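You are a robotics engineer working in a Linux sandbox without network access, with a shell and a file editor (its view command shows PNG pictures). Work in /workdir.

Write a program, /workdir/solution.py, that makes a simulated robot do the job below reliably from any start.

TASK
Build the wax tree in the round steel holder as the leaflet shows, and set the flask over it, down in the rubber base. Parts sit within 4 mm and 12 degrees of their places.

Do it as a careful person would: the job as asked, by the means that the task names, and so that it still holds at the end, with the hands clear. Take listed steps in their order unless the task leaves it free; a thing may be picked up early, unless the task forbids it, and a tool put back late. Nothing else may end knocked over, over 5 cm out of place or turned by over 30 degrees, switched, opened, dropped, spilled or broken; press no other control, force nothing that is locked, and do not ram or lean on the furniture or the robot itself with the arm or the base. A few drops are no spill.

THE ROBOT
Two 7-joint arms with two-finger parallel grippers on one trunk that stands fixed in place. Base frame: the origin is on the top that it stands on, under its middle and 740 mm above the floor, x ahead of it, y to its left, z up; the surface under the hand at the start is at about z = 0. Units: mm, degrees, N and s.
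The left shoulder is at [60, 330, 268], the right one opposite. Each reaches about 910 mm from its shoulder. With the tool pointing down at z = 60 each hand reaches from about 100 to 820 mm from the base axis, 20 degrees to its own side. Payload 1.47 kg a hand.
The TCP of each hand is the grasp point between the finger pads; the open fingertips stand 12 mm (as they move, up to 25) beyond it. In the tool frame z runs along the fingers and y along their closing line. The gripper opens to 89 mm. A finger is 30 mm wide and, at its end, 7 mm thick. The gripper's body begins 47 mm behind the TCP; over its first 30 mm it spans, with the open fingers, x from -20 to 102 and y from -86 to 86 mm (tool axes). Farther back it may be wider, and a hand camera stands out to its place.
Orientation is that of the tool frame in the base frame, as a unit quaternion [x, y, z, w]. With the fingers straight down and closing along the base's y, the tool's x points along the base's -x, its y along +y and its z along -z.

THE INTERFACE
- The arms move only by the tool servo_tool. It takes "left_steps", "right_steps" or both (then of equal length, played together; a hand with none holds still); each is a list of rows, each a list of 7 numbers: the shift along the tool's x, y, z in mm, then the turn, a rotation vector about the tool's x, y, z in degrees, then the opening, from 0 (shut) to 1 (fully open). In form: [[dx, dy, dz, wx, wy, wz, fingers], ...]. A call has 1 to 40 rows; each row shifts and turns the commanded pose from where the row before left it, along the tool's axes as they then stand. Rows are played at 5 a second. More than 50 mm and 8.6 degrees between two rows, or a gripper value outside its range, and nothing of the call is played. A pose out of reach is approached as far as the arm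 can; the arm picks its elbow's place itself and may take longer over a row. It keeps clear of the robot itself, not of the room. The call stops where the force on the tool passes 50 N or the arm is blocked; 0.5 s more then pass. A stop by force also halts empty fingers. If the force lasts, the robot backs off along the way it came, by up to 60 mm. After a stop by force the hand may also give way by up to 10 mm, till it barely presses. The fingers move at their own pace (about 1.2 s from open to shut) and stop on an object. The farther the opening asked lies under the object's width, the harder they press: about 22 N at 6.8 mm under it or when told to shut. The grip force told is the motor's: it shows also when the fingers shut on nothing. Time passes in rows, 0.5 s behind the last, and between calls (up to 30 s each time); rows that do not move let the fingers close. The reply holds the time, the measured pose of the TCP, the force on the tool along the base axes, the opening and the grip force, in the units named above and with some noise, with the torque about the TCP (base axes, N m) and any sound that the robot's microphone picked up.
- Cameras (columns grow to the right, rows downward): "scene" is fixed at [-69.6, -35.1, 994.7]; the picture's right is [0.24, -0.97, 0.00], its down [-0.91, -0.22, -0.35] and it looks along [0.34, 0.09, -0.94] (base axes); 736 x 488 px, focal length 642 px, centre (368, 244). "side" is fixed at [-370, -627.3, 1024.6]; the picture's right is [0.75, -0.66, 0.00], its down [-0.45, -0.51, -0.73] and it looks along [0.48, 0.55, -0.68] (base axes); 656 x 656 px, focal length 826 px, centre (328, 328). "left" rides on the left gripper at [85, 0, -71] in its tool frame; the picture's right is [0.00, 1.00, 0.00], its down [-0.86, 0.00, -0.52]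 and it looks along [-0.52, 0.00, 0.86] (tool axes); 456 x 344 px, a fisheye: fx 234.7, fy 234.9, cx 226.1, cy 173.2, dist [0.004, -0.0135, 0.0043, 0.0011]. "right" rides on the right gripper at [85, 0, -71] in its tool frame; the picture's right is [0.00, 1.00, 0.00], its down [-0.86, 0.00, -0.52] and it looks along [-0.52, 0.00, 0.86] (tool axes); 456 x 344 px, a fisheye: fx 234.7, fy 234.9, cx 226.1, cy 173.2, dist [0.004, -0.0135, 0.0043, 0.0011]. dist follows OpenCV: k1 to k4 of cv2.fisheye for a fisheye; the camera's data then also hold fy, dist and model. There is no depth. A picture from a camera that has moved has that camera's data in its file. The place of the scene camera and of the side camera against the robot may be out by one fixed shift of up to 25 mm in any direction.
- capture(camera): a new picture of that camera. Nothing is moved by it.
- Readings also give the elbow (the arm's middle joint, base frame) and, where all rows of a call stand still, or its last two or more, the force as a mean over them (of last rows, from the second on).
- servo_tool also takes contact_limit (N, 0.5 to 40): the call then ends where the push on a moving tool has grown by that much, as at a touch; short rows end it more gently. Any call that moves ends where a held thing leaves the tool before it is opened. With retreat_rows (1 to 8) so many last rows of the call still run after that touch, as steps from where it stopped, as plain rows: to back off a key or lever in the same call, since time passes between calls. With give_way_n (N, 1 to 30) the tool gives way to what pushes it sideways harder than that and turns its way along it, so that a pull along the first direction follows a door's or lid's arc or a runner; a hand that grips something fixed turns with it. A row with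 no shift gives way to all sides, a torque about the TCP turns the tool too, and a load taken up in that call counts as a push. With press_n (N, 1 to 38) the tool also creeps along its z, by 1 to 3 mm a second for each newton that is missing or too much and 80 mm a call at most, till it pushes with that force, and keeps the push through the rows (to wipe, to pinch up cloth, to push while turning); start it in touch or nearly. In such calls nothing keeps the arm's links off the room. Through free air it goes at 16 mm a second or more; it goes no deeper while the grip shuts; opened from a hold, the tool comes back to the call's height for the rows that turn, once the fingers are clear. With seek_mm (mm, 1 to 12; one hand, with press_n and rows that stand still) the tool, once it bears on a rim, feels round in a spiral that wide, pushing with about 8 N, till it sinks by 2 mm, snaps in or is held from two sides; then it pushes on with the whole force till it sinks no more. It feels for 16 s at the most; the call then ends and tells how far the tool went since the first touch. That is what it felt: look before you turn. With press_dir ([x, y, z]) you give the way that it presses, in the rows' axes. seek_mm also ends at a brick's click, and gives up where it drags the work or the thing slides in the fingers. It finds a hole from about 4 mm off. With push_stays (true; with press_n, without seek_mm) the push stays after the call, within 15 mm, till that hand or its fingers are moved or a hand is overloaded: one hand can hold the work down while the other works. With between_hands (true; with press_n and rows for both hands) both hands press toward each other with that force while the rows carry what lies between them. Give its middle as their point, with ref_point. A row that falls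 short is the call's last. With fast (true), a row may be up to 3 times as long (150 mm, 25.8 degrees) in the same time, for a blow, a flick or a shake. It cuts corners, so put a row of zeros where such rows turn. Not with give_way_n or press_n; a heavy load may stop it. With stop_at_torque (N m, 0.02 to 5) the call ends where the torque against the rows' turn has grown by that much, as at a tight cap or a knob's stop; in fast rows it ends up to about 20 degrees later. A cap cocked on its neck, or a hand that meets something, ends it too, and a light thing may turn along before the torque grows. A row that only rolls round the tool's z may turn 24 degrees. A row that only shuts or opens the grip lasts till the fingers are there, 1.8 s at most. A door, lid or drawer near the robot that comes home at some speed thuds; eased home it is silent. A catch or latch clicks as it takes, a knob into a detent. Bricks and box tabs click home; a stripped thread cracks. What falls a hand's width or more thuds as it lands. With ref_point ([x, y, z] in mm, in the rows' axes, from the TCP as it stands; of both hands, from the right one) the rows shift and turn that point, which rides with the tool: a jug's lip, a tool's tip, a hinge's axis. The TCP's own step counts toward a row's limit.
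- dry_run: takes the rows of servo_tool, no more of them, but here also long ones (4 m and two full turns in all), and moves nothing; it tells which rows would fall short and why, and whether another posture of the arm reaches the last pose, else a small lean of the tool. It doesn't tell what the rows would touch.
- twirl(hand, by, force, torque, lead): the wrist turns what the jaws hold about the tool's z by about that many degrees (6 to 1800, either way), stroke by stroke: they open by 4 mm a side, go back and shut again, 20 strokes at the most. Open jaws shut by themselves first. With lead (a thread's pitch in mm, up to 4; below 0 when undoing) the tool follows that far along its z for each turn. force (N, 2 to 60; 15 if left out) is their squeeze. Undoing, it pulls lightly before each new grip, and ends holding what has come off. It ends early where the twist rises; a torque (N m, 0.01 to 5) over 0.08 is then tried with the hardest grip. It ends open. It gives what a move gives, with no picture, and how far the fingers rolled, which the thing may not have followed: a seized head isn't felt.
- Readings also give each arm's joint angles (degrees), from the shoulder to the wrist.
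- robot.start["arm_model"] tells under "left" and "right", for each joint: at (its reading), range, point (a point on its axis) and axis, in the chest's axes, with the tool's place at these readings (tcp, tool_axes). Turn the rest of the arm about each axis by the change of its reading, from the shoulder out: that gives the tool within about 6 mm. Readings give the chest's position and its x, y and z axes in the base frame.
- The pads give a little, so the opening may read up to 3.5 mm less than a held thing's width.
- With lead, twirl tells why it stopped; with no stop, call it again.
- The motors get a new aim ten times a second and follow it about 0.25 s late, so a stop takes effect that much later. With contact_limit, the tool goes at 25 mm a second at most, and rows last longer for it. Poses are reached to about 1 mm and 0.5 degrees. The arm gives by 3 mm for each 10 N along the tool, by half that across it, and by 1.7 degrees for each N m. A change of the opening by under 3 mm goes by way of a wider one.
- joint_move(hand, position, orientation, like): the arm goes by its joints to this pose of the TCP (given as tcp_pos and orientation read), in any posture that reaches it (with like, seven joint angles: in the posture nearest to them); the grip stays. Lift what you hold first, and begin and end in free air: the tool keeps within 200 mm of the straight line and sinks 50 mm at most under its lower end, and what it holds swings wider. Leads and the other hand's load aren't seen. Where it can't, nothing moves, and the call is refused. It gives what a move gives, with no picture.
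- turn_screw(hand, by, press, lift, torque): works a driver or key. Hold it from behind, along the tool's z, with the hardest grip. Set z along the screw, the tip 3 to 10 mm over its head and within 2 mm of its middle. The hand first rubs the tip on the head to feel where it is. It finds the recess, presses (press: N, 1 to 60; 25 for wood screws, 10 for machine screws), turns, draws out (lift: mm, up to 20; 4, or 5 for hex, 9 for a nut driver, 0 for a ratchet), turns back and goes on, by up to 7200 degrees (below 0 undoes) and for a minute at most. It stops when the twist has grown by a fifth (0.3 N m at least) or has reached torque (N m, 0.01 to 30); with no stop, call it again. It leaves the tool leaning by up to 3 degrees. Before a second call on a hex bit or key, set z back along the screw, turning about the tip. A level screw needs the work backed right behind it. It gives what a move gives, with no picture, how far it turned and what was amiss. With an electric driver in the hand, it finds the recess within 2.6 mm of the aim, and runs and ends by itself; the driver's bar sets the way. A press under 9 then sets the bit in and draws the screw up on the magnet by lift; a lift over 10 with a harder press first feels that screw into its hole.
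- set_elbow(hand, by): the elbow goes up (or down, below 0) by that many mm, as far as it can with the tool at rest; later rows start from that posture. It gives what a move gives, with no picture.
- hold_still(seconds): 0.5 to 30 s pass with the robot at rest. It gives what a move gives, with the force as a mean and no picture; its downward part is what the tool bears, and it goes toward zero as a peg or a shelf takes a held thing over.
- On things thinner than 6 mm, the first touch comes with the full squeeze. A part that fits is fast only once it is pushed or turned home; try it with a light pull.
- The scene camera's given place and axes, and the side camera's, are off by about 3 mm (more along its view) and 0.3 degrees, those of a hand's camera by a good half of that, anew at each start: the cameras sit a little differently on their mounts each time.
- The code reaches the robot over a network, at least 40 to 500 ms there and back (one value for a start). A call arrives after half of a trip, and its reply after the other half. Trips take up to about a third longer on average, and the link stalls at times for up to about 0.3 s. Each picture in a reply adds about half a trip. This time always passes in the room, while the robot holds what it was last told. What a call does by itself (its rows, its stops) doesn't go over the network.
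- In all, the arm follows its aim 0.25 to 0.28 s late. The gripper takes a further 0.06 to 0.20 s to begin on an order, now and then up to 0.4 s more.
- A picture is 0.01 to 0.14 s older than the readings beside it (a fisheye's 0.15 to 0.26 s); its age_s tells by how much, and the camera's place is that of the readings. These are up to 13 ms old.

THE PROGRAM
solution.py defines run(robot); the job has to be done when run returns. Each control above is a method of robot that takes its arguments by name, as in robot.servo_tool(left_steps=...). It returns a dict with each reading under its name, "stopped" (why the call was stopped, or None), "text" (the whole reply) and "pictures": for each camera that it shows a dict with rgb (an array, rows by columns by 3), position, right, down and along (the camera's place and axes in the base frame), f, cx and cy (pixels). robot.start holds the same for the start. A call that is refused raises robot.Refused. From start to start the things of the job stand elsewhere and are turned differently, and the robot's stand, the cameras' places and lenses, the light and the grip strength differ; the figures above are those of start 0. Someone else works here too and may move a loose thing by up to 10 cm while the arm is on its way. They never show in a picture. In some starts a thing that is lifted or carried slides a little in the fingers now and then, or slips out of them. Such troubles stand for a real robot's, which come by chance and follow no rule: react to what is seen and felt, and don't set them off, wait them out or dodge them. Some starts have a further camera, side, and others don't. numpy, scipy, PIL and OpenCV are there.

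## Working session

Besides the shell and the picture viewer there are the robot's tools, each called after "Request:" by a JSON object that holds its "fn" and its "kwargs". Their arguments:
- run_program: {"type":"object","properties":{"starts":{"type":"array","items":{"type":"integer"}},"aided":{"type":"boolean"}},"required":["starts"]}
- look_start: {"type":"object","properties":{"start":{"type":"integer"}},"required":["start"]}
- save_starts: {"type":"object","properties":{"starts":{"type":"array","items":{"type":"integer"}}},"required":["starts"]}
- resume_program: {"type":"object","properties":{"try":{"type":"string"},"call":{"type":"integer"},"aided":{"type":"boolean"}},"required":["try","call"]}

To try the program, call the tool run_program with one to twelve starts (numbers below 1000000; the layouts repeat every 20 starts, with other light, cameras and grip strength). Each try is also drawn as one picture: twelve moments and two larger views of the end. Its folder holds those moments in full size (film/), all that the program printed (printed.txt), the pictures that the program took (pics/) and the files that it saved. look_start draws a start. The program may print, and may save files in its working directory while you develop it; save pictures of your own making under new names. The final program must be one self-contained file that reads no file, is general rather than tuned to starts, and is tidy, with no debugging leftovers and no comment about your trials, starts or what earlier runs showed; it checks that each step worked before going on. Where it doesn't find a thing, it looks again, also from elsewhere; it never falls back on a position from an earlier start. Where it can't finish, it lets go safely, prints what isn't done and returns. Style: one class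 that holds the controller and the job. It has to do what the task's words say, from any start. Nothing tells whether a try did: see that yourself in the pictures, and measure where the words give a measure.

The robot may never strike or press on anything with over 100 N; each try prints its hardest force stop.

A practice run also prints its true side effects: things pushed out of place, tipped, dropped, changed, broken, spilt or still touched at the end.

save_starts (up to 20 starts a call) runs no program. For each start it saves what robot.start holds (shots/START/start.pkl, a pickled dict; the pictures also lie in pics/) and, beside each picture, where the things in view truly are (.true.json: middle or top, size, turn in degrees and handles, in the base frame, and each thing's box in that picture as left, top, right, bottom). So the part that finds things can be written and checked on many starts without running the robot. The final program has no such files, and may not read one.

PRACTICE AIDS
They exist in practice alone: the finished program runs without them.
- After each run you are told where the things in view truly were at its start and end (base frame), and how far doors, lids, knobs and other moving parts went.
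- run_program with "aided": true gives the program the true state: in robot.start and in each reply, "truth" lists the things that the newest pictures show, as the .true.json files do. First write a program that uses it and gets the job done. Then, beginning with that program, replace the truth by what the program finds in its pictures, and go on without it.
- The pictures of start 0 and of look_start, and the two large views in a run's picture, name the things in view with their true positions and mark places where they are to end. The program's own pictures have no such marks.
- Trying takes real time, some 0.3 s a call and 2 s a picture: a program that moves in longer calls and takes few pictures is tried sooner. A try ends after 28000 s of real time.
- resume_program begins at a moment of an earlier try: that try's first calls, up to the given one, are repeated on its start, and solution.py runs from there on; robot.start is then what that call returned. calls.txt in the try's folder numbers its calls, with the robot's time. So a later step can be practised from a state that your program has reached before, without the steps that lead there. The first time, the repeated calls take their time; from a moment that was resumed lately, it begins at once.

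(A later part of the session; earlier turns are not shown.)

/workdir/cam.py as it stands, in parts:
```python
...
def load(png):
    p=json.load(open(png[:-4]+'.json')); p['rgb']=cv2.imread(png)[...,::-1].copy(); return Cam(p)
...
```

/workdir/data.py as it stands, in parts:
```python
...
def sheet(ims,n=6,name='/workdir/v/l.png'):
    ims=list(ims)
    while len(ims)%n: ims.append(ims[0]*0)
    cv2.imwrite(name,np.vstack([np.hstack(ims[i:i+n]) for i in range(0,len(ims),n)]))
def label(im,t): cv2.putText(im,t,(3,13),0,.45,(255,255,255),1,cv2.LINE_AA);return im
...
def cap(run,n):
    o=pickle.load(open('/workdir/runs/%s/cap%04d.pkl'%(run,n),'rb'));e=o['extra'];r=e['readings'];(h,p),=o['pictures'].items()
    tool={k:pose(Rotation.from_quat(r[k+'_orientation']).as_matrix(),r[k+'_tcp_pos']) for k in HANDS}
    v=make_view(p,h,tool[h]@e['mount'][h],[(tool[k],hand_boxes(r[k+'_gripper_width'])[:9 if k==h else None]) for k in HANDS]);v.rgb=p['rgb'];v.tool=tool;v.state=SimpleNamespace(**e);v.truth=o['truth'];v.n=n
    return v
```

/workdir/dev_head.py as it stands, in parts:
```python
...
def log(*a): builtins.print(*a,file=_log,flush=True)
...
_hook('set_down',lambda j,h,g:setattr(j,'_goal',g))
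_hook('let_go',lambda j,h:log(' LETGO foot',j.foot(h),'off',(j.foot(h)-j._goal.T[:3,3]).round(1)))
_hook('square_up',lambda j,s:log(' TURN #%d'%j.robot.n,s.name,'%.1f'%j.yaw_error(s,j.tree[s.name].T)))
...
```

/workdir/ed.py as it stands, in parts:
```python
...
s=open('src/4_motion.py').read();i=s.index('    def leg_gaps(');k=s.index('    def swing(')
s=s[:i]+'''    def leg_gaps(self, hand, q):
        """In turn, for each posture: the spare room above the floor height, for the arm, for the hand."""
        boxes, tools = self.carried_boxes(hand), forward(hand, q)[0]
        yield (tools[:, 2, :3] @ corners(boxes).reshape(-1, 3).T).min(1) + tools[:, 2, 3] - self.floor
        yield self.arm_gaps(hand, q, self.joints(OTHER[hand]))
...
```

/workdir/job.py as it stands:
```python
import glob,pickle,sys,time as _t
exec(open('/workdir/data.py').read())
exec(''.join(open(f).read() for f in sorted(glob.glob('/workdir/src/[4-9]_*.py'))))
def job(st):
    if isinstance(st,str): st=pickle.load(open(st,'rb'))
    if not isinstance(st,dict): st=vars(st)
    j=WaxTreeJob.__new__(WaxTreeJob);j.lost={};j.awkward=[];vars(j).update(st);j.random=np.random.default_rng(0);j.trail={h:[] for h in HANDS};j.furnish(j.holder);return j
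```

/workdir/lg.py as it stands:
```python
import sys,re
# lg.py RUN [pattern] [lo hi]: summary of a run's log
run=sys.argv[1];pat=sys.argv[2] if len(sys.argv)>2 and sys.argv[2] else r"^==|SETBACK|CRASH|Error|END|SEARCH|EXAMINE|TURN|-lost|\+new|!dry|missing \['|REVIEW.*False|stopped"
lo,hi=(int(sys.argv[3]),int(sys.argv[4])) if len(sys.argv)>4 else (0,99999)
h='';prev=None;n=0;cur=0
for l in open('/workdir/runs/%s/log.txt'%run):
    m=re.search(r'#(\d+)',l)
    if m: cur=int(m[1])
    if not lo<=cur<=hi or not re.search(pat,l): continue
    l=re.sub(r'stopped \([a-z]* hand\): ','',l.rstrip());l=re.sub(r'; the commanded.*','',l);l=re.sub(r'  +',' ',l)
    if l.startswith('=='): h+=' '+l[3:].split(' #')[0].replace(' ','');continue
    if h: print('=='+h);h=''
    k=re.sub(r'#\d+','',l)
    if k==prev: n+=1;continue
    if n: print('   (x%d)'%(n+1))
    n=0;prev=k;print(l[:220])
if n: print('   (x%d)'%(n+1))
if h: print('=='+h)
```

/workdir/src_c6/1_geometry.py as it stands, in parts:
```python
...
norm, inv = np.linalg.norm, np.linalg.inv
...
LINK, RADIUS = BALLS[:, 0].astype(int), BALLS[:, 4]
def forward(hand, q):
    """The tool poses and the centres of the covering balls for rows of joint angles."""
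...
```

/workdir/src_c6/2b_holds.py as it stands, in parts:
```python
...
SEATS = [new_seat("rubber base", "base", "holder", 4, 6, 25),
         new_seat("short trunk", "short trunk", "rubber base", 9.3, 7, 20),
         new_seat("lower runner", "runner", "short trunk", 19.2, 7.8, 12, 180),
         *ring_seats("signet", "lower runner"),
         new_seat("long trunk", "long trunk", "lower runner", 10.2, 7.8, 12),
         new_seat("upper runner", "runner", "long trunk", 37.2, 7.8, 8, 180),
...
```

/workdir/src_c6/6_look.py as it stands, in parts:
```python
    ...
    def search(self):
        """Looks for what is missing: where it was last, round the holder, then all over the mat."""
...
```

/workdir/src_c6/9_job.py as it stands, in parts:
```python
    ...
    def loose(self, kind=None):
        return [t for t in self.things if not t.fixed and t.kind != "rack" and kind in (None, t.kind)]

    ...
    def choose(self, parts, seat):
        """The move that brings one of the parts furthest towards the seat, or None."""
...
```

```bash
cd /workdir && python lg.py 019_start3 | tail -12; python lg.py 019_start3 . 335 365 | cut -c1-200; python lg.py 019_start11 | tail -12
```

```text
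== rubberbase
SETBACK #88 rubber base the base was not gripped
 -lost #92 base[ 399.4 -284.4 10. ] y-1 t0 s0.60
 +new #92 base[ 483.5 -331.5 10. ] y0 t0 s0.97
SETBACK #92 rubber base the base has moved
== shorttrunk lowerrunner signet1 signet2 signet3 signet4
SETBACK #388 signet 4 the left arm refused a move
   (x32)
END 700s #424 cpu 138
 #336 capture left
 #337 capture right
 GAUGE #337 4 signet agree 0.70 dfoot [-1. 0. 0.9] drot [ 0.6 -0.6 -0.8]
 #338 487s joint l [256.5 31.7 97.6] F [-0.4 0. 0.1] w 23.1 [ 72 15 4 126 -32 77 153]
 INSERT #338 rack left yaw 150 lean 46
 #340 capture left
 GAUGE #340 1 signet agree 0.67 dfoot [-1.1 -0.2 -1.2] drot [-0.7 -3.1 1.6]
 slid 0.22
 RACKSHIFT [-1.2 -2. 0. ]
 #342 492s servo l [254.5 28.7 49.9] F [-0.5 0.5 -0.2] w 23.1 L4
 #343 492s servo l [254.7 30.5 49.9] F [0.6 0.7 0.4] w 23.1 L
 #344 493s servo l [254.6 30.3 50. ] F [ 0.2 -0.1 0.9] w 23.1 L
 #345 494s servo l [255.7 29.9 51.1] F [0.4 0. 0.3] w 23.1 L
 #346 496s servo l [256.7 30. 47.3] F [0.9 0.1 0.1] w 23.1 L3.0 TOUCH
 #347 498s servo l [256.1 30. 46.3] F [ 0.6 -0.3 0.1] w 23.1 L5.0 TOUCH
 #348 499s servo l [256.3 29.5 46.3] F [ 0. 0. -0.1] w 23.1 L5.0 TOUCH
 #349 501s servo l [255.7 29.9 42.2] F [-1. 0.2 2.6] w 23.1 L5.0
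 LETGO foot [268.7 51.6 8.3] off [ 0.6 -0. -0.7]
 #350 502s servo l [256. 29.8 41.2] F [0.8 0. 0.6] w 28.5 L
 #351 504s servo l [256.3 30.1 97.9] F [ 0.3 -0.4 0.8] w 28.5 L
 #352 505s servo l [256.6 30.3 98. ] F [-0.8 -0.3 -0.3] w 50.0 L
 #354 capture left
PICK #354 right signet[268.8 51.3 33.3] y149 t0 s0.86 tilt 0 cost 38 hold 0 seat
 #355 511s joint l [424.8 177. 440.5] F [-0.2 -0.1 0.3] w 50.0 [ 1 -12 1 100 33 100 -15]
 #356 514s joint r [268.7 51.3 117.5] F [-0.2 -0.9 0.4] w 50.0 [ 44 3 18 134 -1 44 93]
 #358 capture right
 #360 518s servo r [268.7 51.2 117.5] F [ 0.5 0.5 -0.4] w 14.8 L
 #361 520s servo r [269.7 49.2 82.9] F [ 0.2 0.3 -0.1] w 14.8 L4
 #362 521s servo r [268.8 50.7 83.2] F [1.3 0.7 0.3] w 14.8 L
 #363 523s servo r [270.3 51.4 63.1] F [-0.3 -0.3 0.5] w 14.8 L3
 #364 524s servo r [270.3 51.5 63.3] F [0.1 0.2 0.4] w 10.9 L
 #365 526s servo r [268.6 51.2 117.1] F [ 0.1 0.9 -0.9] w 10.9 L
 got w 10.9 (10.5) signet[268.9 50.9 33.3] y150 t0 s0.94
== rubberbase shorttrunk lowerrunner signet1 signet2 signet3 signet4 signet5 longtrunk upperrunner band1 band2 band3 band4 band5 heart
SETBACK #787 heart the left arm refused a move
   (x32)
END 1211s #823 cpu 206
```

```bash
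cd /workdir && python lg.py 019_start3 . 378 392 | cut -c1-200; python lg.py 019_start11 . 775 790| cut -c1-200;  python lg.py 019_start5 . 120 215| cut -c1-200
```

```text
 #379 capture right
 LEAN #379 3.5
 #380 546s servo r [359.2 -84.9 91.9] F [0.8 0.3 0.3] w 10.9 L
 LETGO foot [360.2 -85.5 35. ] off [-1.2 0.4 -0.1]
 #381 547s servo r [359.2 -84.9 91.9] F [ 0.3 -1. 0.6] w 15.1 L
 #382 549s servo r [359.9 -84.5 148.1] F [-0.9 0.1 0. ] w 15.1 L
 #383 551s servo r [360. -84.5 148. ] F [ 0. -1.1 -0.1] w 50.2 L
 #385 capture right
 REFIT #385 lower runner [-0.2 -0.1] yaw -36.0 -> -35.2 agree 0.53
 CONFIRM #385 signet 3 ['0.89']
== signet4
PICK #385 left signet[137. 249. 4.2] y-24 t85 s0.98 tilt 40 cost 70 hold 30 rack
 #386 556s joint l [225.9 115.5 271.1] F [ 0.9 0. -0.5] w 50.0 [ 40 -22 4 130 9 94 -17]
 !REFUSED joint_move it found no way there; nothing moved
 #387 558s joint l [156. 162.7 165.4] F [-0.1 0. -0.4] w 50.0 [ 57 -26 9 151 -2 83 -19]
 !REFUSED joint_move it found no way there; nothing moved
 #388 559s joint l [137.9 201.2 122.2] F [-0.4 0.7 0.5] w 50.0 [ 66 -27 11 162 -8 78 -21]
 !REFUSED joint_move it found no way there; nothing moved
SETBACK #388 signet 4 the left arm refused a move
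PICK #389 left signet[137. 249. 4.2] y-24 t85 s0.98 tilt 40 cost 56 hold 30 rack
 !REFUSED joint_move it found no way there; nothing moved
 #390 565s joint l [135.5 222.9 102.6] F [-0.5 0.2 0.3] w 50.0 [ 73 -28 9 167 -12 75 -20]
 !REFUSED joint_move it found no way there; nothing moved
SETBACK #390 signet 4 the left arm refused a move
PICK #391 left signet[137. 249. 4.2] y-24 t85 s0.98 tilt 40 cost 55 hold 30 rack
 !REFUSED joint_move it found no way there; nothing moved
SETBACK #391 signet 4 the left arm refused a move
PICK #392 left signet[137. 249. 4.2] y-24 t85 s0.98 tilt 40 cost 55 hold 30 rack
 !REFUSED joint_move it found no way there; nothing moved
SETBACK #392 signet 4 the left arm refused a move
 #775 1097s servo r [277.8 -48.8 140.8] F [-0.2 -0.4 -0.3] w 8.6 L
 #776 1100s servo r [279. -50. 133.4] F [-0.8 0.3 0.2] w 8.6 L
 #778 capture right
 LEAN #778 0.5
 #779 1102s servo r [278.1 -47.5 130.1] F [ 0.2 0.4 -0.2] w 8.6 L
 LETGO foot [278.1 -47.7 81.9] off [ 0. 0.8 -0.6]
 #780 1103s servo r [278.2 -47.4 130.3] F [0.3 0.1 1. ] w 14.3 L
 #781 1106s servo r [276.7 -46.2 186. ] F [-0.4 0.1 0.1] w 14.3 L
 #782 1107s servo r [276.5 -46.5 185. ] F [ 0. 0.3 -0.1] w 50.4 L
 #784 capture right
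 REFIT #784 upper runner [-0.1 -0.1] yaw -108.0 -> -107.3 agree 0.48
 CONFIRM #784 band 5 ['0.98']
== heart
PICK #784 left heart[ 53. 232.1 22. ] y156 t0 s0.95 tilt 38 cost 123 hold 76 seat
 !REFUSED joint_move it found no way there; nothing moved
 #785 1113s joint l [216.5 123.5 304.5] F [-0.1 0. 0.3] w 50.6 [ 16 -31 10 134 28 99 -2]
 !REFUSED joint_move it found no way there; nothing moved
 #786 1114s joint l [123.5 159.9 230.2] F [-0.1 -0.3 0.3] w 50.6 [ 24 -41 14 151 25 99 4]
 !REFUSED joint_move it found no way there; nothing moved
 #787 1115s joint l [ 87.1 191.8 192.9] F [ 0. 0.6 -0.2] w 50.6 [ 28 -46 15 160 24 99 7]
 !REFUSED joint_move it found no way there; nothing moved
SETBACK #787 heart the left arm refused a move
PICK #788 left heart[ 53. 232.1 22. ] y156 t0 s0.95 tilt 38 cost 108 hold 76 seat
 !REFUSED joint_move it found no way there; nothing moved
 #789 1119s joint l [ 72.6 207. 151.1] F [ 0.1 -0.2 -0.2] w 50.6 [ 29 -44 19 166 25 94 8]
 !REFUSED joint_move it found no way there; nothing moved
SETBACK #789 heart the left arm refused a move
PICK #790 left heart[ 53. 232.1 22. ] y156 t0 s0.95 tilt 38 cost 107 hold 76 seat
 !REFUSED joint_move it found no way there; nothing moved
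SETBACK #790 heart the left arm refused a move
 #120 244s servo l [290.9 317.3 29.7] F [-0.6 0.2 1. ] w 22.9 L2.5 TOUCH
 LETGO foot [271. 328.7 2. ] off [-0.7 0.3 0.1]
 #121 246s servo l [290.9 317.3 29.6] F [-0.4 -0.1 0.7] w 28.3 L
 #122 247s servo l [290.8 316.6 84.7] F [-2. 0.6 1.1] w 28.3 L
 #123 249s servo l [291.1 316.7 85. ] F [ 0.2 -0.5 0.7] w 49.8 L
 #125 capture left
PICK #125 right base[ 317.7 -268.6 10. ] y-1 t0 s0.94 tilt 0 cost 25 hold 0 seat
 #126 254s joint r [ 318.6 -268.4 88.4] F [-0.2 0.9 -0.2] w 50.2 [ 13 -27 0 168 1 39 43]
 #128 capture right
 #130 258s servo r [ 318.3 -268.4 88.1] F [ 0.1 -0.6 0.4] w 26.0 L
 #131 260s servo r [ 314.3 -269.5 52.2] F [-0.9 -0.3 -0.1] w 26.0 L4
 #132 261s servo r [ 315.3 -269.3 52.6] F [-0.4 0.7 0.4] w 26.0 L
 #133 262s servo r [ 314.2 -269.5 52.4] F [0. 0.1 0.4] w 26.0 L
 #134 263s servo r [ 314.3 -268.3 52.3] F [ 0. 0.4 -0.6] w 26.0 L
 #135 265s servo r [ 314.9 -267.6 32. ] F [ 0.5 -0.3 -0.1] w 26.0 L3
 #136 267s servo r [ 315.3 -267.5 32.6] F [-0.8 0.8 -0.4] w 15.9 L
 #137 269s servo r [ 315.2 -266.5 88. ] F [-0.6 0.5 -0.8] w 15.9 L
 got w 15.9 (16.0) base[ 314.5 -268.4 10. ] y-3 t0 s0.96
 #138 271s joint r [ 299. -167. 136.4] F [ 0.5 0.4 -0.2] w 15.9 [ 31 -29 3 160 2 49 65]
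 #139 272s joint r [239.7 -69.5 91.4] F [ 0.5 0.2 -1. ] w 15.9 [ 46 -16 10 158 4 37 82]
 INSERT #139 rubber base right yaw 0 lean 0
 #141 capture right
 GAUGE #141 1 base agree 0.41 dfoot [ 1.3 -0.1 -0.1] drot [-0.1 7. -1.7]
 slid 1.02
 #143 277s servo r [242.3 -71.6 44.5] F [-0.3 -0.1 -1.5] w 15.9 L4
 #144 278s servo r [242.2 -70.6 44.3] F [-0.2 -0.4 -0.7] w 15.9 L
 #145 279s servo r [241.9 -71.7 43.4] F [-0.8 0. 0. ] w 15.9 L3.0 TOUCH
 #146 281s servo r [241.7 -71.1 40.6] F [-1.2 0.1 -0.3] w 15.9 L5.0 TOUCH
 #147 283s servo r [241.7 -70.7 39.4] F [-0.7 -0.4 1.2] w 15.9 L8.0 TOUCH
 #148 284s servo r [241.5 -71.2 38.5] F [-0.9 -0.6 0.1] w 15.9 L25.0 TOUCH
 #149 286s servo r [241.6 -71.4 38.5] F [-0.9 -1.9 1.3] w 15.9 L25.0 TOUCH
 #150 287s servo r [241.3 -71.4 45.4] F [-0.9 0. -1.2] w 15.9 L
 #151 288s servo r [244. -71.1 45. ] F [ 0. -1.2 -1.3] w 15.9 L4
 #152 290s servo r [244.5 -70.5 42.2] F [-0.1 -0.4 -1.5] w 15.9 L3.0 TOUCH
 #153 292s servo r [243.4 -71.6 40.2] F [-1.5 0.1 0.6] w 15.9 L5.0 TOUCH
 #154 294s servo r [243.1 -70.9 40. ] F [ 0. -1.7 -0.4] w 15.9 L8.0 TOUCH
 #155 295s servo r [243. -71. 39.5] F [-3.5 -1.8 4.2] w 15.9 L25.0 TOUCH
 #156 297s servo r [242.9 -71.1 39.3] F [-3.6 -2.1 3.9] w 15.9 L25.0 TOUCH
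 #157 298s servo r [243.7 -70.6 44. ] F [ 0.1 0. -0.3] w 15.9 L
 #158 299s servo r [242.3 -70.6 45.9] F [ 0.3 0. -1.6] w 15.9 L4
 #159 300s servo r [242.2 -70.7 45. ] F [-0.2 0.2 -0.8] w 15.9 L
 #160 300s servo r [242.2 -70.7 45.1] F [ 0.3 -0.3 -1.2] w 15.9 L
 #161 302s servo r [241.1 -70.7 45.6] F [ 0.3 -0.3 -1.2] w 15.9 L
 #162 305s servo r [241.2 -71.1 38.6] F [-0.4 -0.3 0.2] w 15.9 L3.0 TOUCH
 #163 306s servo r [241.3 -71.2 38.6] F [0.3 0. 0.3] w 15.9 L5.0 TOUCH
 #164 308s servo r [241.5 -71.4 38.5] F [ 0. -1.2 1. ] w 15.9 L8.0 TOUCH
 #165 309s servo r [241.6 -71.3 38.6] F [-1.2 -1.7 1.6] w 15.9 L25.0 TOUCH
 #166 311s servo r [241.4 -71.5 38.4] F [-0.1 -1.6 0.4] w 15.9 L25.0 TOUCH
 LETGO foot [239. -70. 6.] off [-1.1 -0.5 2. ]
 #167 313s servo r [241.4 -70.4 38.4] F [-0.6 0.5 -0.4] w 26.3 L
 #168 315s servo r [242.8 -70.6 93.6] F [ 0.1 -0.5 -0.6] w 26.3 L
 #169 316s servo r [241.7 -70.8 93.3] F [0.7 0.1 0. ] w 50.7 L
 #171 capture right
 REFIT #171 rubber base [ 0.6 -1.5] yaw -0.1 -> -2.8 agree 0.23
 CONFIRM #171 rubber base ['0.97']
== shorttrunk
PICK #171 left short trunk[ 4.5 201.1 13.5] y1 t0 s0.92 tilt 38 cost 37 hold 76 seat
 #172 331s joint r [ 424.3 -177.2 440.1] F [ 0.3 0. -0.9] w 50.7 [ 1 -12 1 100 33 100 -15]
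SETBACK #172 short trunk no free way for the left arm
PICK #173 left short trunk[ 4.5 201.1 13.5] y1 t0 s0.92 tilt 38 cost 76 hold 76 seat
SETBACK #173 short trunk no free way for the left arm
PICK #174 right short trunk[ 4.5 201.1 13.5] y1 t0 s0.92 tilt 38 cost 92 hold 76 seat
 #175 364s joint r [ 242.8 -180.3 763.5] F [ 0. -0.5 0.8] w 50.7 [ -4 -24 -3 54 45 118 1]
 #176 366s joint r [ -75.2 -115. 750. ] F [-0.7 0.2 0.9] w 50.7 [ 22 -32 73 36 -35 126 35] !DEV like [-13 -35 -7 7 61 138 15]
 #177 368s joint r [-135.4 -83. 726.6] F [ 0.5 -0.5 0.3] w 50.7 [ 21 -33 86 37 -37 123 16] !DEV like [ 5 -56 85 68 4 98 -33] the arm was blocked (arm near the robot's body)
SETBACK #177 short trunk the right arm was stopped on its way
PICK #178 right short trunk[ 4.5 201.1 13.5] y1 t0 s0.92 tilt 38 cost 91 hold 76 seat
 #179 378s joint r [-189.1 152.5 426.2] F [ 0.2 -0.6 0.2] w 50.7 [ 3 -48 98 70 -7 92 -37]
 #180 380s joint r [ -0.6 200.5 93.9] F [-0.3 -0.1 0.8] w 50.7 [-16 -61 110 102 22 61 -89]
 #182 capture right
 #184 384s servo r [ -0.5 200.6 93.9] F [-0.3 0.1 -0.2] w 20.5 L
 #185 386s servo r [ 0.4 197.4 57.7] F [0.4 0.1 0.1] w 20.5 L4
 #186 387s servo r [ 0.6 198.3 57.6] F [-0.8 -0.6 -0.9] w 20.5 L
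 #187 388s servo r [ 1.6 198.4 58.6] F [0.2 0.7 0.6] w 20.5 L
 #188 390s servo r [ 2.1 200.4 38.9] F [ 0.1 -0.2 0.5] w 20.5 L3
 #189 392s servo r [ 2.3 200.3 38.9] F [-0.9 0.1 0.4] w 12.1 L
 #190 394s servo r [ 2.4 199.3 95.7] F [-0.2 0.5 0.3] w 12.1 L
 got w 12.1 (11.9) short trunk[ 5.7 199.1 13.5] y5 t0 s0.98
 !REFUSED joint_move it found no way there; nothing moved
 #191 401s joint r [-80.2 153.5 345.1] F [-1.5 -0.3 -0.3] w 0.0 [ 6 -55 93 94 -10 82 -32] the held thing left the tool
SETBACK #191 short trunk the right arm was stopped on its way
 #193 404s servo r [-88.7 127.1 370. ] F [-0.9 0.4 0.2] w 0.0 L
SEARCH #193 ['short trunk']
 !REFUSED joint_move it found no way there; nothing moved
 #194 406s joint r [-67.9 160.6 225.6] F [ 0. -0.1 0.6] w 0.0 [ -4 -48 102 97 10 78 -51]
 !REFUSED joint_move it found no way there; nothing moved
   (x3)
 #195 409s joint r [-69.8 150.1 165.3] F [-0.1 0. -0.3] w 0.0 [ -4 -56 96 104 34 77 -90]
 !REFUSED joint_move it found no way there; nothing moved
   (x6)
 #196 429s joint r [-305. 130.4 484.1] F [0.1 0. 0.1] w 0.0 [ 26 -47 86 83 -9 66 -35] !DEV like [ 15 -77 60 81 37 73 -61]
 !REFUSED joint_move it found no way there; nothing moved
 #197 431s joint r [-467.2 -59.5 596.3] F [0.4 0.3 0.8] w 0.0 [ 41 -59 78 71 -16 66 -20] !DEV like [ 24 -88 42 70 39 71 -46]
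 !REFUSED joint_move it found no way there; nothing moved
 #198 433s joint r [-532.5 -195. 617.5] F [ 0.6 -0.1 -0.6] w 0.0 [ 48 -68 74 67 -19 64 -13] !DEV like [ 29 -93 33 65 40 71 -39]
 #199 435s joint r [-577.3 -350.4 609. ] F [-0.8 -0.5 0.5] w 0.0 [ 54 -77 71 61 -20 64 -6] !DEV like [ 34 -99 24 59 41 70 -32]
 !REFUSED joint_move it found no way there; nothing moved
 #200 436s joint r [-308.5 -70.6 734.5] F [ 0.5 -0.3 -0.7] w 0.0 [ 40 -60 54 70 -7 73 -9]
 !REFUSED joint_move it found no way there; nothing moved
   (x2)
 #201 441s joint r [-94.4 194.9 134.5] F [ 0.1 -0.9 -0.2] w 0.0 [-16 -75 89 89 60 94 99]
 #202 443s servo r [-94.3 194.9 134.4] F [-0.8 0.5 -0.2] w 88.8 L
 #204 capture right
 #205 452s joint r [-403.3 113. 552. ] F [-0.4 0.3 -0.4] w 88.8 [ 9 -85 52 67 36 67 45]
 !REFUSED joint_move it found no way there; nothing moved
 #206 453s joint r [-579.6 -198. 682.6] F [-0.4 0.3 -0.7] w 88.8 [ 21 -90 34 56 24 54 18]
 #207 455s joint r [-624.8 -612.4 656. ] F [ 0.1 0.1 -0.3] w 88.8 [ 34 -96 16 46 13 40 -9]
 #208 456s joint r [-319. -327. 922.4] F [0.2 0.9 1.4] w 88.8 [ 26 -74 13 59 17 56 -10]
 #209 458s joint r [ 61.4 -157.2 902.3] F [0.1 0. 0.7] w 88.8 [ 17 -54 9 73 24 70 -12]
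 #210 459s joint r [ 424.4 -177.4 439.9] F [ 0.5 -0.2 -0.5] w 88.8 [ 1 -12 1 100 33 100 -15]
 +new #210 short trunk[-10.6 204.7 6. ] y87 t90 s0.98
PICK #210 left short trunk[-10.6 204.7 6. ] y87 t90 s0.98 tilt 55 cost 254 hold 40 seat
 #211 471s joint l [424.8 176.8 440.9] F [ 0.1 -0.5 -0.2] w 49.8 [ 2 -12 0 100 32 100 -15]
 #212 474s joint l [566.3 74.1 409.4] F [-0.6 -0.4 0.2] w 49.8 [ 30 -14 -7 128 -58 7 7]
 #213 476s joint l [257.8 -54.2 297.2] F [ 0. 0.3 -0.2] w 49.8 [ 48 -15 -14 143 -104 -38 17]
 !REFUSED joint_move it found no way there; nothing moved
 #214 477s joint l [ 87.3 40.5 249. ] F [0.6 0.1 0.2] w 49.8 [ 53 -16 -14 150 -126 -61 23]
 !REFUSED joint_move it found no way there; nothing moved
 #215 479s joint l [ 31.4 119.3 245.7] F [ 0.4 -1. -0.2] w 49.8 [ 57 -16 -15 153 -138 -73 25]
 !REFUSED joint_move it found no way there; nothing moved
SETBACK #215 short trunk the left arm refused a move
```

```bash
cd /workdir && cat > t30.py <<'E'
exec(open('/workdir/job.py').read())
import re
def pairs(h,q):
    C=forward(h,q)[1][0];i,j=np.nonzero((LINK-LINK[:,None]>2)&(LINK[:,None]<4))
    g=norm(C[i]-C[j],axis=1)-RADIUS[i]-RADIUS[j];k=np.argsort(g)[:3]
    return [(int(i[a]),int(j[a]),round(g[a])) for a in k]
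for q in ([73,-28,9,167,-12,75,-20],[29,-44,19,166,25,94,8],[57,-16,-15,153,-138,-73,25],[13,-27,0,168,1,39,43]):
    print(q,pairs('left',np.array(q,float)))
# all accepted postures with the smallest own gaps
A=[]
for f in glob.glob('runs/01[5-9]_*/log.txt'):
    for l in open(f):
        m=re.search(r'joint ([lr]) .* w [\d.]+ \[([-\d ]+)\]',l)
        if m:
            q=np.array(m[2].split(),float);h='left' if m[1]=='l' else 'right';A.append((pairs(h,q)[0],f[5:16],q))
A.sort(key=lambda a:a[0][2])
for a in A[:25]: print(*a)
for st,n in (('019_start3',389),('019_start11',788),('019_start5',210)):
    j=job('runs/%s/state%04d.pkl'%(st,n))
    seat=[s for s in SEATS if s.name not in j.tree][0]
    m=j.choose(j.loose(seat.kind),seat);print(st,m.hand,m.way.above.round(),pairs(m.hand,m.way.above),m.way.at.round(),pairs(m.hand,m.way.at))
E
OMP_NUM_THREADS=1 python t30.py; grep -h -A3 '!dry' runs/01*/log.txt | cut -c1-400 | head -20
```

```text
[73, -28, 9, 167, -12, 75, -20] [(2, 27, 51), (1, 28, 52), (2, 28, 59)]
[29, -44, 19, 166, 25, 94, 8] [(3, 26, 31), (5, 25, 33), (2, 26, 40)]
[57, -16, -15, 153, -138, -73, 25] [(5, 27, 52), (4, 27, 66), (6, 27, 71)]
[13, -27, 0, 168, 1, 39, 43] [(8, 16, 73), (9, 16, 79), (8, 17, 93)]
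(5, 21, -3) 019_start2/ [-22.  11.  63. 169. -44. -32. 170.]
(5, 21, 7) 017_start14 [-16.   3.  47. 170. -65. -33.   9.]
(7, 16, 8) 019_start6/ [-45.  56.  82. 165. -20.  20. -82.]
(5, 21, 9) 019_start0/ [  0.  10.  50. 170. -38. -38.  -6.]
(5, 30, 13) 019_start7/ [  -9.   54.   84.  143.  -40.  116. -111.]
(5, 30, 14) 019_start8/ [ -29.   34.   91.  152.  -22.   84. -151.]
(5, 21, 14) 017_start14 [-41. -22.  70. 162. -87. -51.  42.]
(7, 16, 15) 019_start2/ [ -4.  16.  70. 165.  -7. -31. 154.]
(7, 16, 16) 019_start2/ [ -3.  16.  68. 165.  -9. -31. 156.]
(7, 28, 17) 019_start8/ [107. -20.  29. 125.  18. 155. -18.]
(4, 21, 18) 019_start10 [-16. -91. -97. 179. -60.  72. -66.]
(2, 26, 18) 019_start10 [112. -43. -43. 167. 145. -53.  -1.]
(7, 16, 19) 016_start14 [-35.  36.  87. 161.  -4.   1. -71.]
(7, 16, 22) 016_start14 [-35.  36.  88. 160.  -3.   2. -71.]
(7, 16, 22) 016_start14 [-36.  37.  87. 160.  -2.   3. -72.]
(5, 30, 24) 019_start8/ [ -2. -84.  36. 148.  45. 103. 138.]
(7, 16, 25) 019_start11 [-28.  17.  90. 159.  -6.  -9. 153.]
(7, 16, 26) 016_start14 [-35.  38.  85. 159.  -5.   5. -69.]
(7, 16, 26) 016_start14 [-35.  39.  86. 159.  -3.   5. -71.]
(7, 16, 26) 016_start14 [-35.  36.  87. 159.  -2.   5. -71.]
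(4, 28, 26) 019_start8/ [ 86. -46.   7. 135.   2. 136.  80.]
(7, 16, 27) 019_start2/ [  6.  16.  60. 164.  -9. -33. 156.]
(1, 28, 28) 019_start2/ [ 27. -24.   6. 166.   1.  76.  -3.]
(6, 30, 28) 019_start7/ [ -16.   84.  102.  159.  -65.  127. -161.]
(4, 21, 28) 019_start10 [ -14. -101.  -84.  178.  -50.   80.  -59.]
019_start3 left [ 83. -29.   3. 172. -17.  73. -18.] [(2, 27, 25), (1, 27, 31), (1, 28, 31)] [ 80. -12.   4. 173. -22.  57. -12.] [(0, 28, 23), (1, 27, 24), (0, 27, 24)]
019_start11 left [ 33. -44.  20. 173.  25.  88.   9.] [(2, 26, 7), (3, 26, 17), (1, 28, 19)] [ 32. -30.  26. 176.  30.  71.   6.] [(1, 26, 8), (0, 28, 13), (2, 26, 17)]
019_start5 left [  49.   26.  -14.  159. -141.  -55.   -9.] [(1, 27, 7), (2, 27, 9), (5, 30, 27)] [  46.   40.  -12.  155. -135.  -49.  -20.] [(0, 27, 1), (1, 27, 7), (1, 25, 33)]
```

```bash
cd /workdir && sed -i "s/(j.foot(h)-j._goal.T\[:3,3\]).round(1))/(j.foot(h)-j._goal.T[:3,3]).round(1) if hasattr(j,'_goal') else '')/" dev_head.py && python lg.py 019_start0 . 60 76 | grep -v '#' | cut -c1-100; ls runs/019_start0/state00* | head -3; grep -h 'off \[' runs/019_start*/log.txt | wc -l; for s in 0 2 3 4 5 6 7 8 9 10 11; do grep -A40 '== rubber base' runs/019_start$s/log.txt >/dev/null; grep -m1 -B1 -A0 'REFIT.*rubber base' runs/019_start$s/log.txt | tail -1; grep -m1 'GAUGE.* base' runs/019_start$s/log.txt; done
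```

```text
CALIB [('left', array([1.2, 0.4, 0.8]), array([-0.5, 0.1, -0.1])), ('right', array([ 0. , -2. , -2.1
HOLES [ 19.3 -79.3] [ 19.3 -39.6] [19.8 0.4] [19.6 40. ] [19.5 79.6]
SURVEY missing []
 holder[337.1 -70. 7. ] y0 t0 s0.98
 block[392.2 95.8 14. ] y0 t0 s0.00
 flask[461.7 310.8 65. ] y1 t0 s0.82
 base[ 403.3 -259. 10. ] y1 t0 s0.96
 rack[202.6 147.1 14. ] y174 t0 s0.89
 runner[458.3 -30.8 6.4] y63 t0 s0.97
 runner[ 269.8 -306.7 6.4] y29 t0 s0.95
 short trunk[214.2 -45.2 13.5] y-4 t0 s0.94
 long trunk[ 255.1 -148.5 22.5] y-6 t0 s0.96
 heart[320. -87.4 26. ] y112 t0 s0.98
 band[220.8 106.7 32.8] y173 t0 s0.90
 band[225. 146.4 32.8] y174 t0 s0.92
 band[213.9 65. 32.8] y176 t0 s0.86
 band[229.4 186.1 32.8] y174 t0 s0.94
 band[233.8 226.1 32.8] y174 t0 s0.94
 signet[327.5 250.4 4.2] y28 t85 s0.94
 signet[354.5 335.4 4.2] y-15 t85 s0.92
 signet[379.1 -59.4 8.2] y16 t85 s0.82
 signet[178.4 329.3 4.2] y112 t85 s0.94
 signet[299.3 63.7 4.2] y-20 t85 s0.95
== rubberbase
runs/019_start0/state0075.pkl
runs/019_start0/state0089.pkl
runs/019_start0/state0099.pkl
206
 REFIT #145 rubber base [ 0.4 -1.4] yaw 0.2 -> 2.2 agree 0.71
 GAUGE #136 1 base agree 0.77 dfoot [0.4 0.1 0. ] drot [ 0.   0.2 -0.1]
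 REFIT #98 rubber base [ 0.4 -0.8] yaw -0.0 -> 0.3 agree 0.61
 GAUGE #89 1 base agree 0.85 dfoot [0.4 0.  0. ] drot [-0.1  1.   1. ]
 REFIT #121 rubber base [-0.2 -1.4] yaw 60.3 -> 59.9 agree 0.74
 GAUGE #110 1 base agree 0.86 dfoot [-0.2  0.1  0. ] drot [-0.2  0.6 -1.2]
 REFIT #133 rubber base [1.4 0.3] yaw -0.1 -> -1.5 agree 0.70
 GAUGE #120 1 base agree 0.79 dfoot [0.4 0.  0. ] drot [ 0.2  1.  -0.2]
 REFIT #171 rubber base [ 0.6 -1.5] yaw -0.1 -> -2.8 agree 0.23
 GAUGE #141 1 base agree 0.41 dfoot [ 1.3 -0.1 -0.1] drot [-0.1  7.  -1.7]
 REFIT #170 rubber base [ 1.3 -0.7] yaw -0.1 -> 2.2 agree 0.75
 GAUGE #159 1 base agree 0.83 dfoot [-0.2  0.2 -0. ] drot [-0.  -0.  -0.9]
 REFIT #159 rubber base [-0.1  0.3] yaw 0.2 -> -0.5 agree 0.66
 GAUGE #150 1 base agree 0.75 dfoot [ 0.3 -0.   0. ] drot [ 0.1  0.9 -0.7]
 REFIT #101 rubber base [ 1.6 -0.7] yaw -0.1 -> -1.0 agree 0.54
 GAUGE #90 1 base agree 0.76 dfoot [ 0.1 -0.1  0. ] drot [ 0.4  1.  -0.2]
 REFIT #123 rubber base [ 1.2 -1. ] yaw 0.0 -> 0.9 agree 0.67
 GAUGE #114 1 base agree 0.80 dfoot [ 0.5 -0.1  0. ] drot [0.3 0.7 0.3]
 REFIT #118 rubber base [ 1.2 -0.4] yaw -0.1 -> -2.7 agree 0.67
 GAUGE #110 1 base agree 0.86 dfoot [0.4 0.1 0. ] drot [-0.1  0.7  0.1]
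 REFIT #157 rubber base [-1.3 -0.5] yaw -0.2 -> 0.6 agree 0.71
 GAUGE #145 1 base agree 0.82 dfoot [0.1 0.1 0. ] drot [0.2 1.2 0.8]
```

```bash
cd /workdir && cat t28.py; python t28.py 019_start5 125 210 rubber | head -20; cat runs/019_start5/printed.txt | tail -5
```

```text
import sys,glob,pickle,numpy as np
run=sys.argv[1];lo=int(sys.argv[2]);hi=int(sys.argv[3]);last={}
for f in sorted(glob.glob('/workdir/runs/%s/cap*.pkl'%run)):
    n=int(f[-8:-4])
    if not lo<=n<=hi: continue
    o=pickle.load(open(f,'rb'));out=[]
    for t in o['truth'] or []:
        if sys.argv[4] in t['name']:
            s='(%d,%d,%d)y%d t%d'%(*t['centre'],t['yaw'],t['tilt'])
            if s not in last: out.append(s)
            last[s]=1
    if out: print(n,' '.join(out))
125 (313,-269,10)y144 t0
141 (239,-69,68)y147 t0
171 (238,-70,15)y144 t2
Stopped: the left arm refused a move. Not done: short trunk, lower runner, signet 1, signet 2, signet 3, signet 4, signet 5, long trunk, upper runner, band 1, band 2, band 3, band 4, band 5, heart, flask
```

```bash
cd /workdir && cat > t31.py <<'E'
exec(open('/workdir/data.py').read())
run=sys.argv[1];ims=[]
for n in map(int,sys.argv[2:]):
    v=cap(run,n);im=np.clip((v.rgb[...,::-1]/255.)**.7*255,0,255).astype(np.uint8);ims.append(label(np.ascontiguousarray(im),str(n)))
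sheet(ims,min(3,len(ims)))
E
python t31.py 019_start5 128 141 171; python lg.py 019_start5 . 0 125 | grep -v -E '^ #' | cut -c1-150; python t28.py 019_start5 0 210 holder;python t28.py 019_start0 130 210 rubber
```

```text
CALIB [('left', array([ 0.8, 1.5, -5.1]), array([ 0.2, -0.1, 0.4])), ('right', array([ 1.1, 3.9, -3.2]), array([-0.3, 0.1, 0.1]))] [240.1 -69.5 -0. ]
HOLES
SURVEY missing []
 holder[240.1 -69.5 7. ] y-2 t0 s0.98
 block[296.2 96.7 14. ] y0 t0 s0.00
 flask[516.8 288. 65. ] y-5 t0 s0.72
 base[ 317.7 -268.6 10. ] y-1 t0 s0.94
 rack[194.9 159.2 14. ] y-2 t0 s0.86
 runner[ 166.9 -192.9 6.4] y23 t0 s0.96
 runner[ 84.7 -91.6 6.4] y36 t0 s0.97
 long trunk[ 81.1 -188.2 22.5] y3 t0 s0.96
 short trunk[ 4.5 201.1 13.5] y1 t0 s0.92
 heart[ 360.5 -153.5 22. ] y130 t0 s0.96
 band[214.3 115.2 32.8] y6 t0 s0.90
 band[216.1 148.3 32.8] y-1 t0 s0.93
 band[213.1 73.7 32.8] y4 t0 s0.87
 band[217. 188.2 32.8] y-1 t0 s0.94
 band[217.9 227.8 32.8] y-1 t0 s0.94
 signet[ 391.9 -100. 4.2] y-110 t85 s0.96
 signet[323.9 234.3 4.2] y-34 t85 s0.94
 signet[232.3 -46. 8.2] y-31 t85 s0.95
 signet[313.5 -57.9 8.8] y93 t103 s0.95L
 signet[69.5 24.1 4.2] y175 t85 s0.82
== rubberbase
EXAMINE #73 signet[313.5 -57.9 8.8] y93 t103 s0.95L
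 +new #82 signet[311.8 -58.9 8.7] y99 t113 s0.80L
 -> ['signet[311.8 -58.9 8.7] y99 t113 s0.80L']
PICK #82 right signet[311.8 -58.9 8.7] y99 t113 s0.80L tilt 15 cost 31 hold 40 aside
 got w 23.1 (23.2) signet[311.1 -58.7 8.1] y90 t108 s0.90L
 LETGO foot [354.6 12.2 2.2] off [-0.4 0.3 0.3]
PICK #103 left signet[230. -46.3 8.2] y-31 t85 s0.96 tilt 20 cost 33 hold 50 aside
 got w 22.9 (23.2) signet[232.4 -47.3 8.2] y-31 t85 s0.94
 LETGO foot [271. 328.7 2. ] off [-0.7 0.3 0.1]
PICK #125 right base[ 317.7 -268.6 10. ] y-1 t0 s0.94 tilt 0 cost 25 hold 0 seat
136 (338,-71,69)y-166 t0
145 (337,-71,14)y-166 t0
170 (337,-70,14)y-166 t0
```

View /workdir/v/l.png

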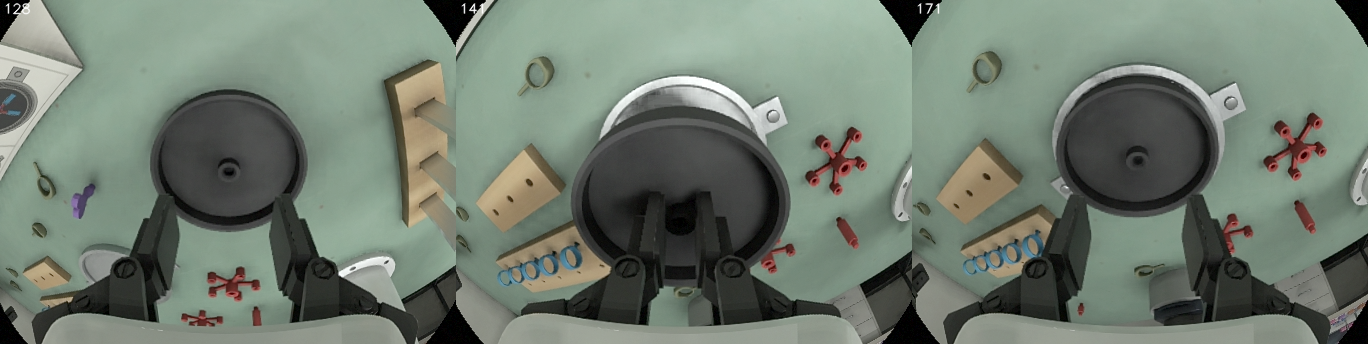

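```bash
cd /workdir && for s in 0 2 3 4 5 6 7 8 9 10 11; do echo "$s $(grep CALIB runs/019_start$s/log.txt | sed 's/array//g; s/  */ /g')"; python - <<E
import glob,pickle
last=None
for f in sorted(glob.glob('/workdir/runs/019_start$s/cap*.pkl'))[:70]:
    o=pickle.load(open(f,'rb'))
    for t in o['truth'] or []:
        if 'rubber' in t['name']: last=t
print('    ',last['centre'],last['tilt'])
E
done; python - <<E
import pickle
o=pickle.load(open('/workdir/runs/019_start5/cap0171.pkl','rb'))
for t in o['truth']: print(t['name'],t['centre'],t['yaw'],t['tilt'])
E
python lg.py 019_start5 . 36 73 | cut -c1-120
```

```text
0 CALIB [('left', ([1.2, 0.4, 0.8]), ([-0.5, 0.1, -0.1])), ('right', ([ 0. , -2. , -2.1]), ([-0.4, 0.1, -0. ]))] [337.1 -70. 0. ]
     [337.0, -70.0, 14.0] 0
2 CALIB [('left', ([ 2.3, -0.2, 0.7]), ([-0.2, 0.2, 0.2])), ('right', ([ 2.3, -0.1, -0.7]), ([-0.1, 0.1, -0.1]))] [337.1 -69.9 0. ]
     [337.0, -71.0, 14.0] 0
3 CALIB [('left', ([-0.1, 0.3, 0.1]), ([-0.3, 0.1, 0.3])), ('right', ([-1.7, 0.8, -0.7]), ([-0.2, -0.2, 0.1]))] [337.1 -70. 0. ]
     [337.0, -69.0, 14.0] 0
4 CALIB [('left', ([-1. , 0.3, 0.7]), ([-0.2, 0.1, 0.2])), ('right', ([0.3, 2.5, 2.8]), ([-0.1, 0.2, 0.1]))] [237.1 -69.9 0. ]
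     [238.0, -70.0, 14.0] 0
5 CALIB [('left', ([ 0.8, 1.5, -5.1]), ([ 0.2, -0.1, 0.4])), ('right', ([ 1.1, 3.9, -3.2]), ([-0.3, 0.1, 0.1]))] [240.1 -69.5 -0. ]
     [238.0, -70.0, 15.0] 2
6 CALIB [('left', ([ 2.6, 4.3, -2.3]), ([ 0.7, -0.7, -0.5])), ('right', ([-1.1, -0.1, 1.6]), ([-0.4, 0. , -0.2]))] [287. -20. 0.]
     [288.0, -20.0, 14.0] 0
7 CALIB [('left', ([ 0.9, -2.4, 1.2]), ([-0.2, -0. , 0. ])), ('right', ([-0.9, -1.8, 1.9]), ([-0.4, -0.2, 0.1]))] [337. -20. 0.]
     [337.0, -19.0, 14.0] 0
8 CALIB [('left', ([ 0.5, -1.2, 0.1]), ([0. , 0.1, 0. ])), ('right', ([ 0.9, -1.7, -0.9]), ([-0.1, 0. , 0.1]))] [336.9 30. 0. ]
     [337.0, 30.0, 14.0] 0
9 CALIB [('left', ([ 1.2, -0.6, 1. ]), ([-0.3, -0.3, 0. ])), ('right', ([ 1.2, -1. , -0.2]), ([-0.4, -0.2, 0.2]))] [337. -19.9 0. ]
     [337.0, -21.0, 14.0] 0
10 CALIB [('left', ([ 0.9, -1.8, 0.7]), ([-0.1, -0. , -0. ])), ('right', ([ 0.4, -1.2, -1.7]), ([0.1, 0.1, 0.1]))] [337. 30.1 0. ]
     [337.0, 29.0, 14.0] 0
11 CALIB [('left', ([-1.5, -1.9, 4.8]), ([-0.1, 0.2, -0.3])), ('right', ([-1.2, -0.6, 0.9]), ([-0.2, 0.1, -0. ]))] [287. -20.2 0. ]
     [287.0, -21.0, 14.0] 0
rubber sprue base [238.0, -70.0, 15.0] 144.0 2
short wax trunk [6.0, 199.0, 14.0] 180.0 0
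wax runner [87.0, -91.0, 9.0] -90.0 0
green signet pattern [328.0, 239.0, 4.0] -34.0 85
green signet pattern [73.0, 14.0, 4.0] 174.0 85
green signet pattern [394.0, -100.0, 4.0] -108.0 85
green signet pattern [288.0, 319.0, 4.0] 60.0 85
green signet pattern [355.0, -7.0, 4.0] 0.0 85
long wax trunk [87.0, -184.0, 23.0] -125.0 0
wax runner [171.0, -192.0, 9.0] 41.0 0
blue band pattern [218.0, 227.0, 25.0] -2.0 0
blue band pattern [217.0, 187.0, 25.0] -2.0 0
blue band pattern [216.0, 147.0, 25.0] -2.0 0
blue band pattern [215.0, 107.0, 25.0] -2.0 0
blue band pattern [214.0, 67.0, 25.0] -2.0 0
purple heart pattern [356.0, -150.0, 18.0] 131.0 0
 #36 60s joint l [241.3 -13.3 93.2] F [-0.1 0.1 0.3] w 89.0 [101 -12 -43 159 10 13 -42]
 #38 capture left
 #39 64s joint r [ 424. -176.6 440.5] F [-0.1 -0.5 -1.3] w 89.0 [ 1 -12 1 100 33 100 -15]
 #40 66s joint l [242.1 -80.7 117.5] F [ 0.1 -0.4 0.1] w 89.0 [ 73 22 -3 106 -8 76 -17]
 #42 capture left
 #43 71s joint l [204.3 -67.8 111.8] F [ 0.9 -1.2 -0.3] w 89.0 [ 56 1 15 136 -1 42 71]
 #45 capture left
 #46 75s joint l [ 240.5 -122.4 93.5] F [ 0.3 -0.2 -0.3] w 89.0 [ 84 28 -16 102 0 70 159]
 #48 capture left
 #49 79s joint l [240.5 -55.7 117.5] F [-0.2 -0.2 0.8] w 89.0 [ 64 -7 2 152 42 16 116]
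 #51 capture left
 #52 84s joint l [424.6 177.2 440.8] F [-0.2 -0.5 0.7] w 89.0 [ 2 -12 0 100 33 100 -15]
 #53 86s joint r [ 241.2 -123.7 94. ] F [-1.2 0.1 -0.1] w 89.0 [ 44 -35 -1 177 31 28 -73]
 #55 capture right
 #56 90s joint r [240.9 -55.7 118.4] F [ 0.4 0.5 -0.4] w 89.0 [ 6 1 58 135 -12 68 -19]
 #58 capture right
 #59 94s joint r [203.4 -68. 112.5] F [-0.1 0. 0.3] w 89.0 [ 60 -23 2 160 1 43 61]
 #61 capture right
 #62 99s joint r [240.6 -11.6 94. ] F [-0.5 -0.2 -1. ] w 89.0 [ 64 6 1 132 -9 60 161]
 #64 capture right
 #65 102s joint r [240.2 -79.3 118.3] F [ 0.1 0. -0.4] w 89.0 [ 69 -36 -28 174 5 21 130]
 #67 capture right
CALIB [('left', array([ 0.8, 1.5, -5.1]), array([ 0.2, -0.1, 0.4])), ('right', array([ 1.1, 3.9, -3.2]), array([-0.3, 0.
 #68 112s joint r [198.6 154.1 135.6] F [0.1 1. 0.2] w 89.0 [ 74 9 -3 124 12 41 120]
 #70 capture right
 #71 116s joint r [201.2 166.9 135.5] F [ 0.1 0.1 -0.5] w 89.0 [ 56 21 18 105 0 62 40]
 #73 capture right
HOLES
SURVEY missing []
 holder[240.1 -69.5 7. ] y-2 t0 s0.98
 block[296.2 96.7 14. ] y0 t0 s0.00
 flask[516.8 288. 65. ] y-5 t0 s0.72
 base[ 317.7 -268.6 10. ] y-1 t0 s0.94
 rack[194.9 159.2 14. ] y-2 t0 s0.86
 runner[ 166.9 -192.9 6.4] y23 t0 s0.96
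 runner[ 84.7 -91.6 6.4] y36 t0 s0.97
 long trunk[ 81.1 -188.2 22.5] y3 t0 s0.96
 short trunk[ 4.5 201.1 13.5] y1 t0 s0.92
 heart[ 360.5 -153.5 22. ] y130 t0 s0.96
 band[214.3 115.2 32.8] y6 t0 s0.90
 band[216.1 148.3 32.8] y-1 t0 s0.93
 band[213.1 73.7 32.8] y4 t0 s0.87
 band[217. 188.2 32.8] y-1 t0 s0.94
 band[217.9 227.8 32.8] y-1 t0 s0.94
 signet[ 391.9 -100. 4.2] y-110 t85 s0.96
 signet[323.9 234.3 4.2] y-34 t85 s0.94
 signet[232.3 -46. 8.2] y-31 t85 s0.95
 signet[313.5 -57.9 8.8] y93 t103 s0.95L
 signet[69.5 24.1 4.2] y175 t85 s0.82
== rubberbase
EXAMINE #73 signet[313.5 -57.9 8.8] y93 t103 s0.95L
```

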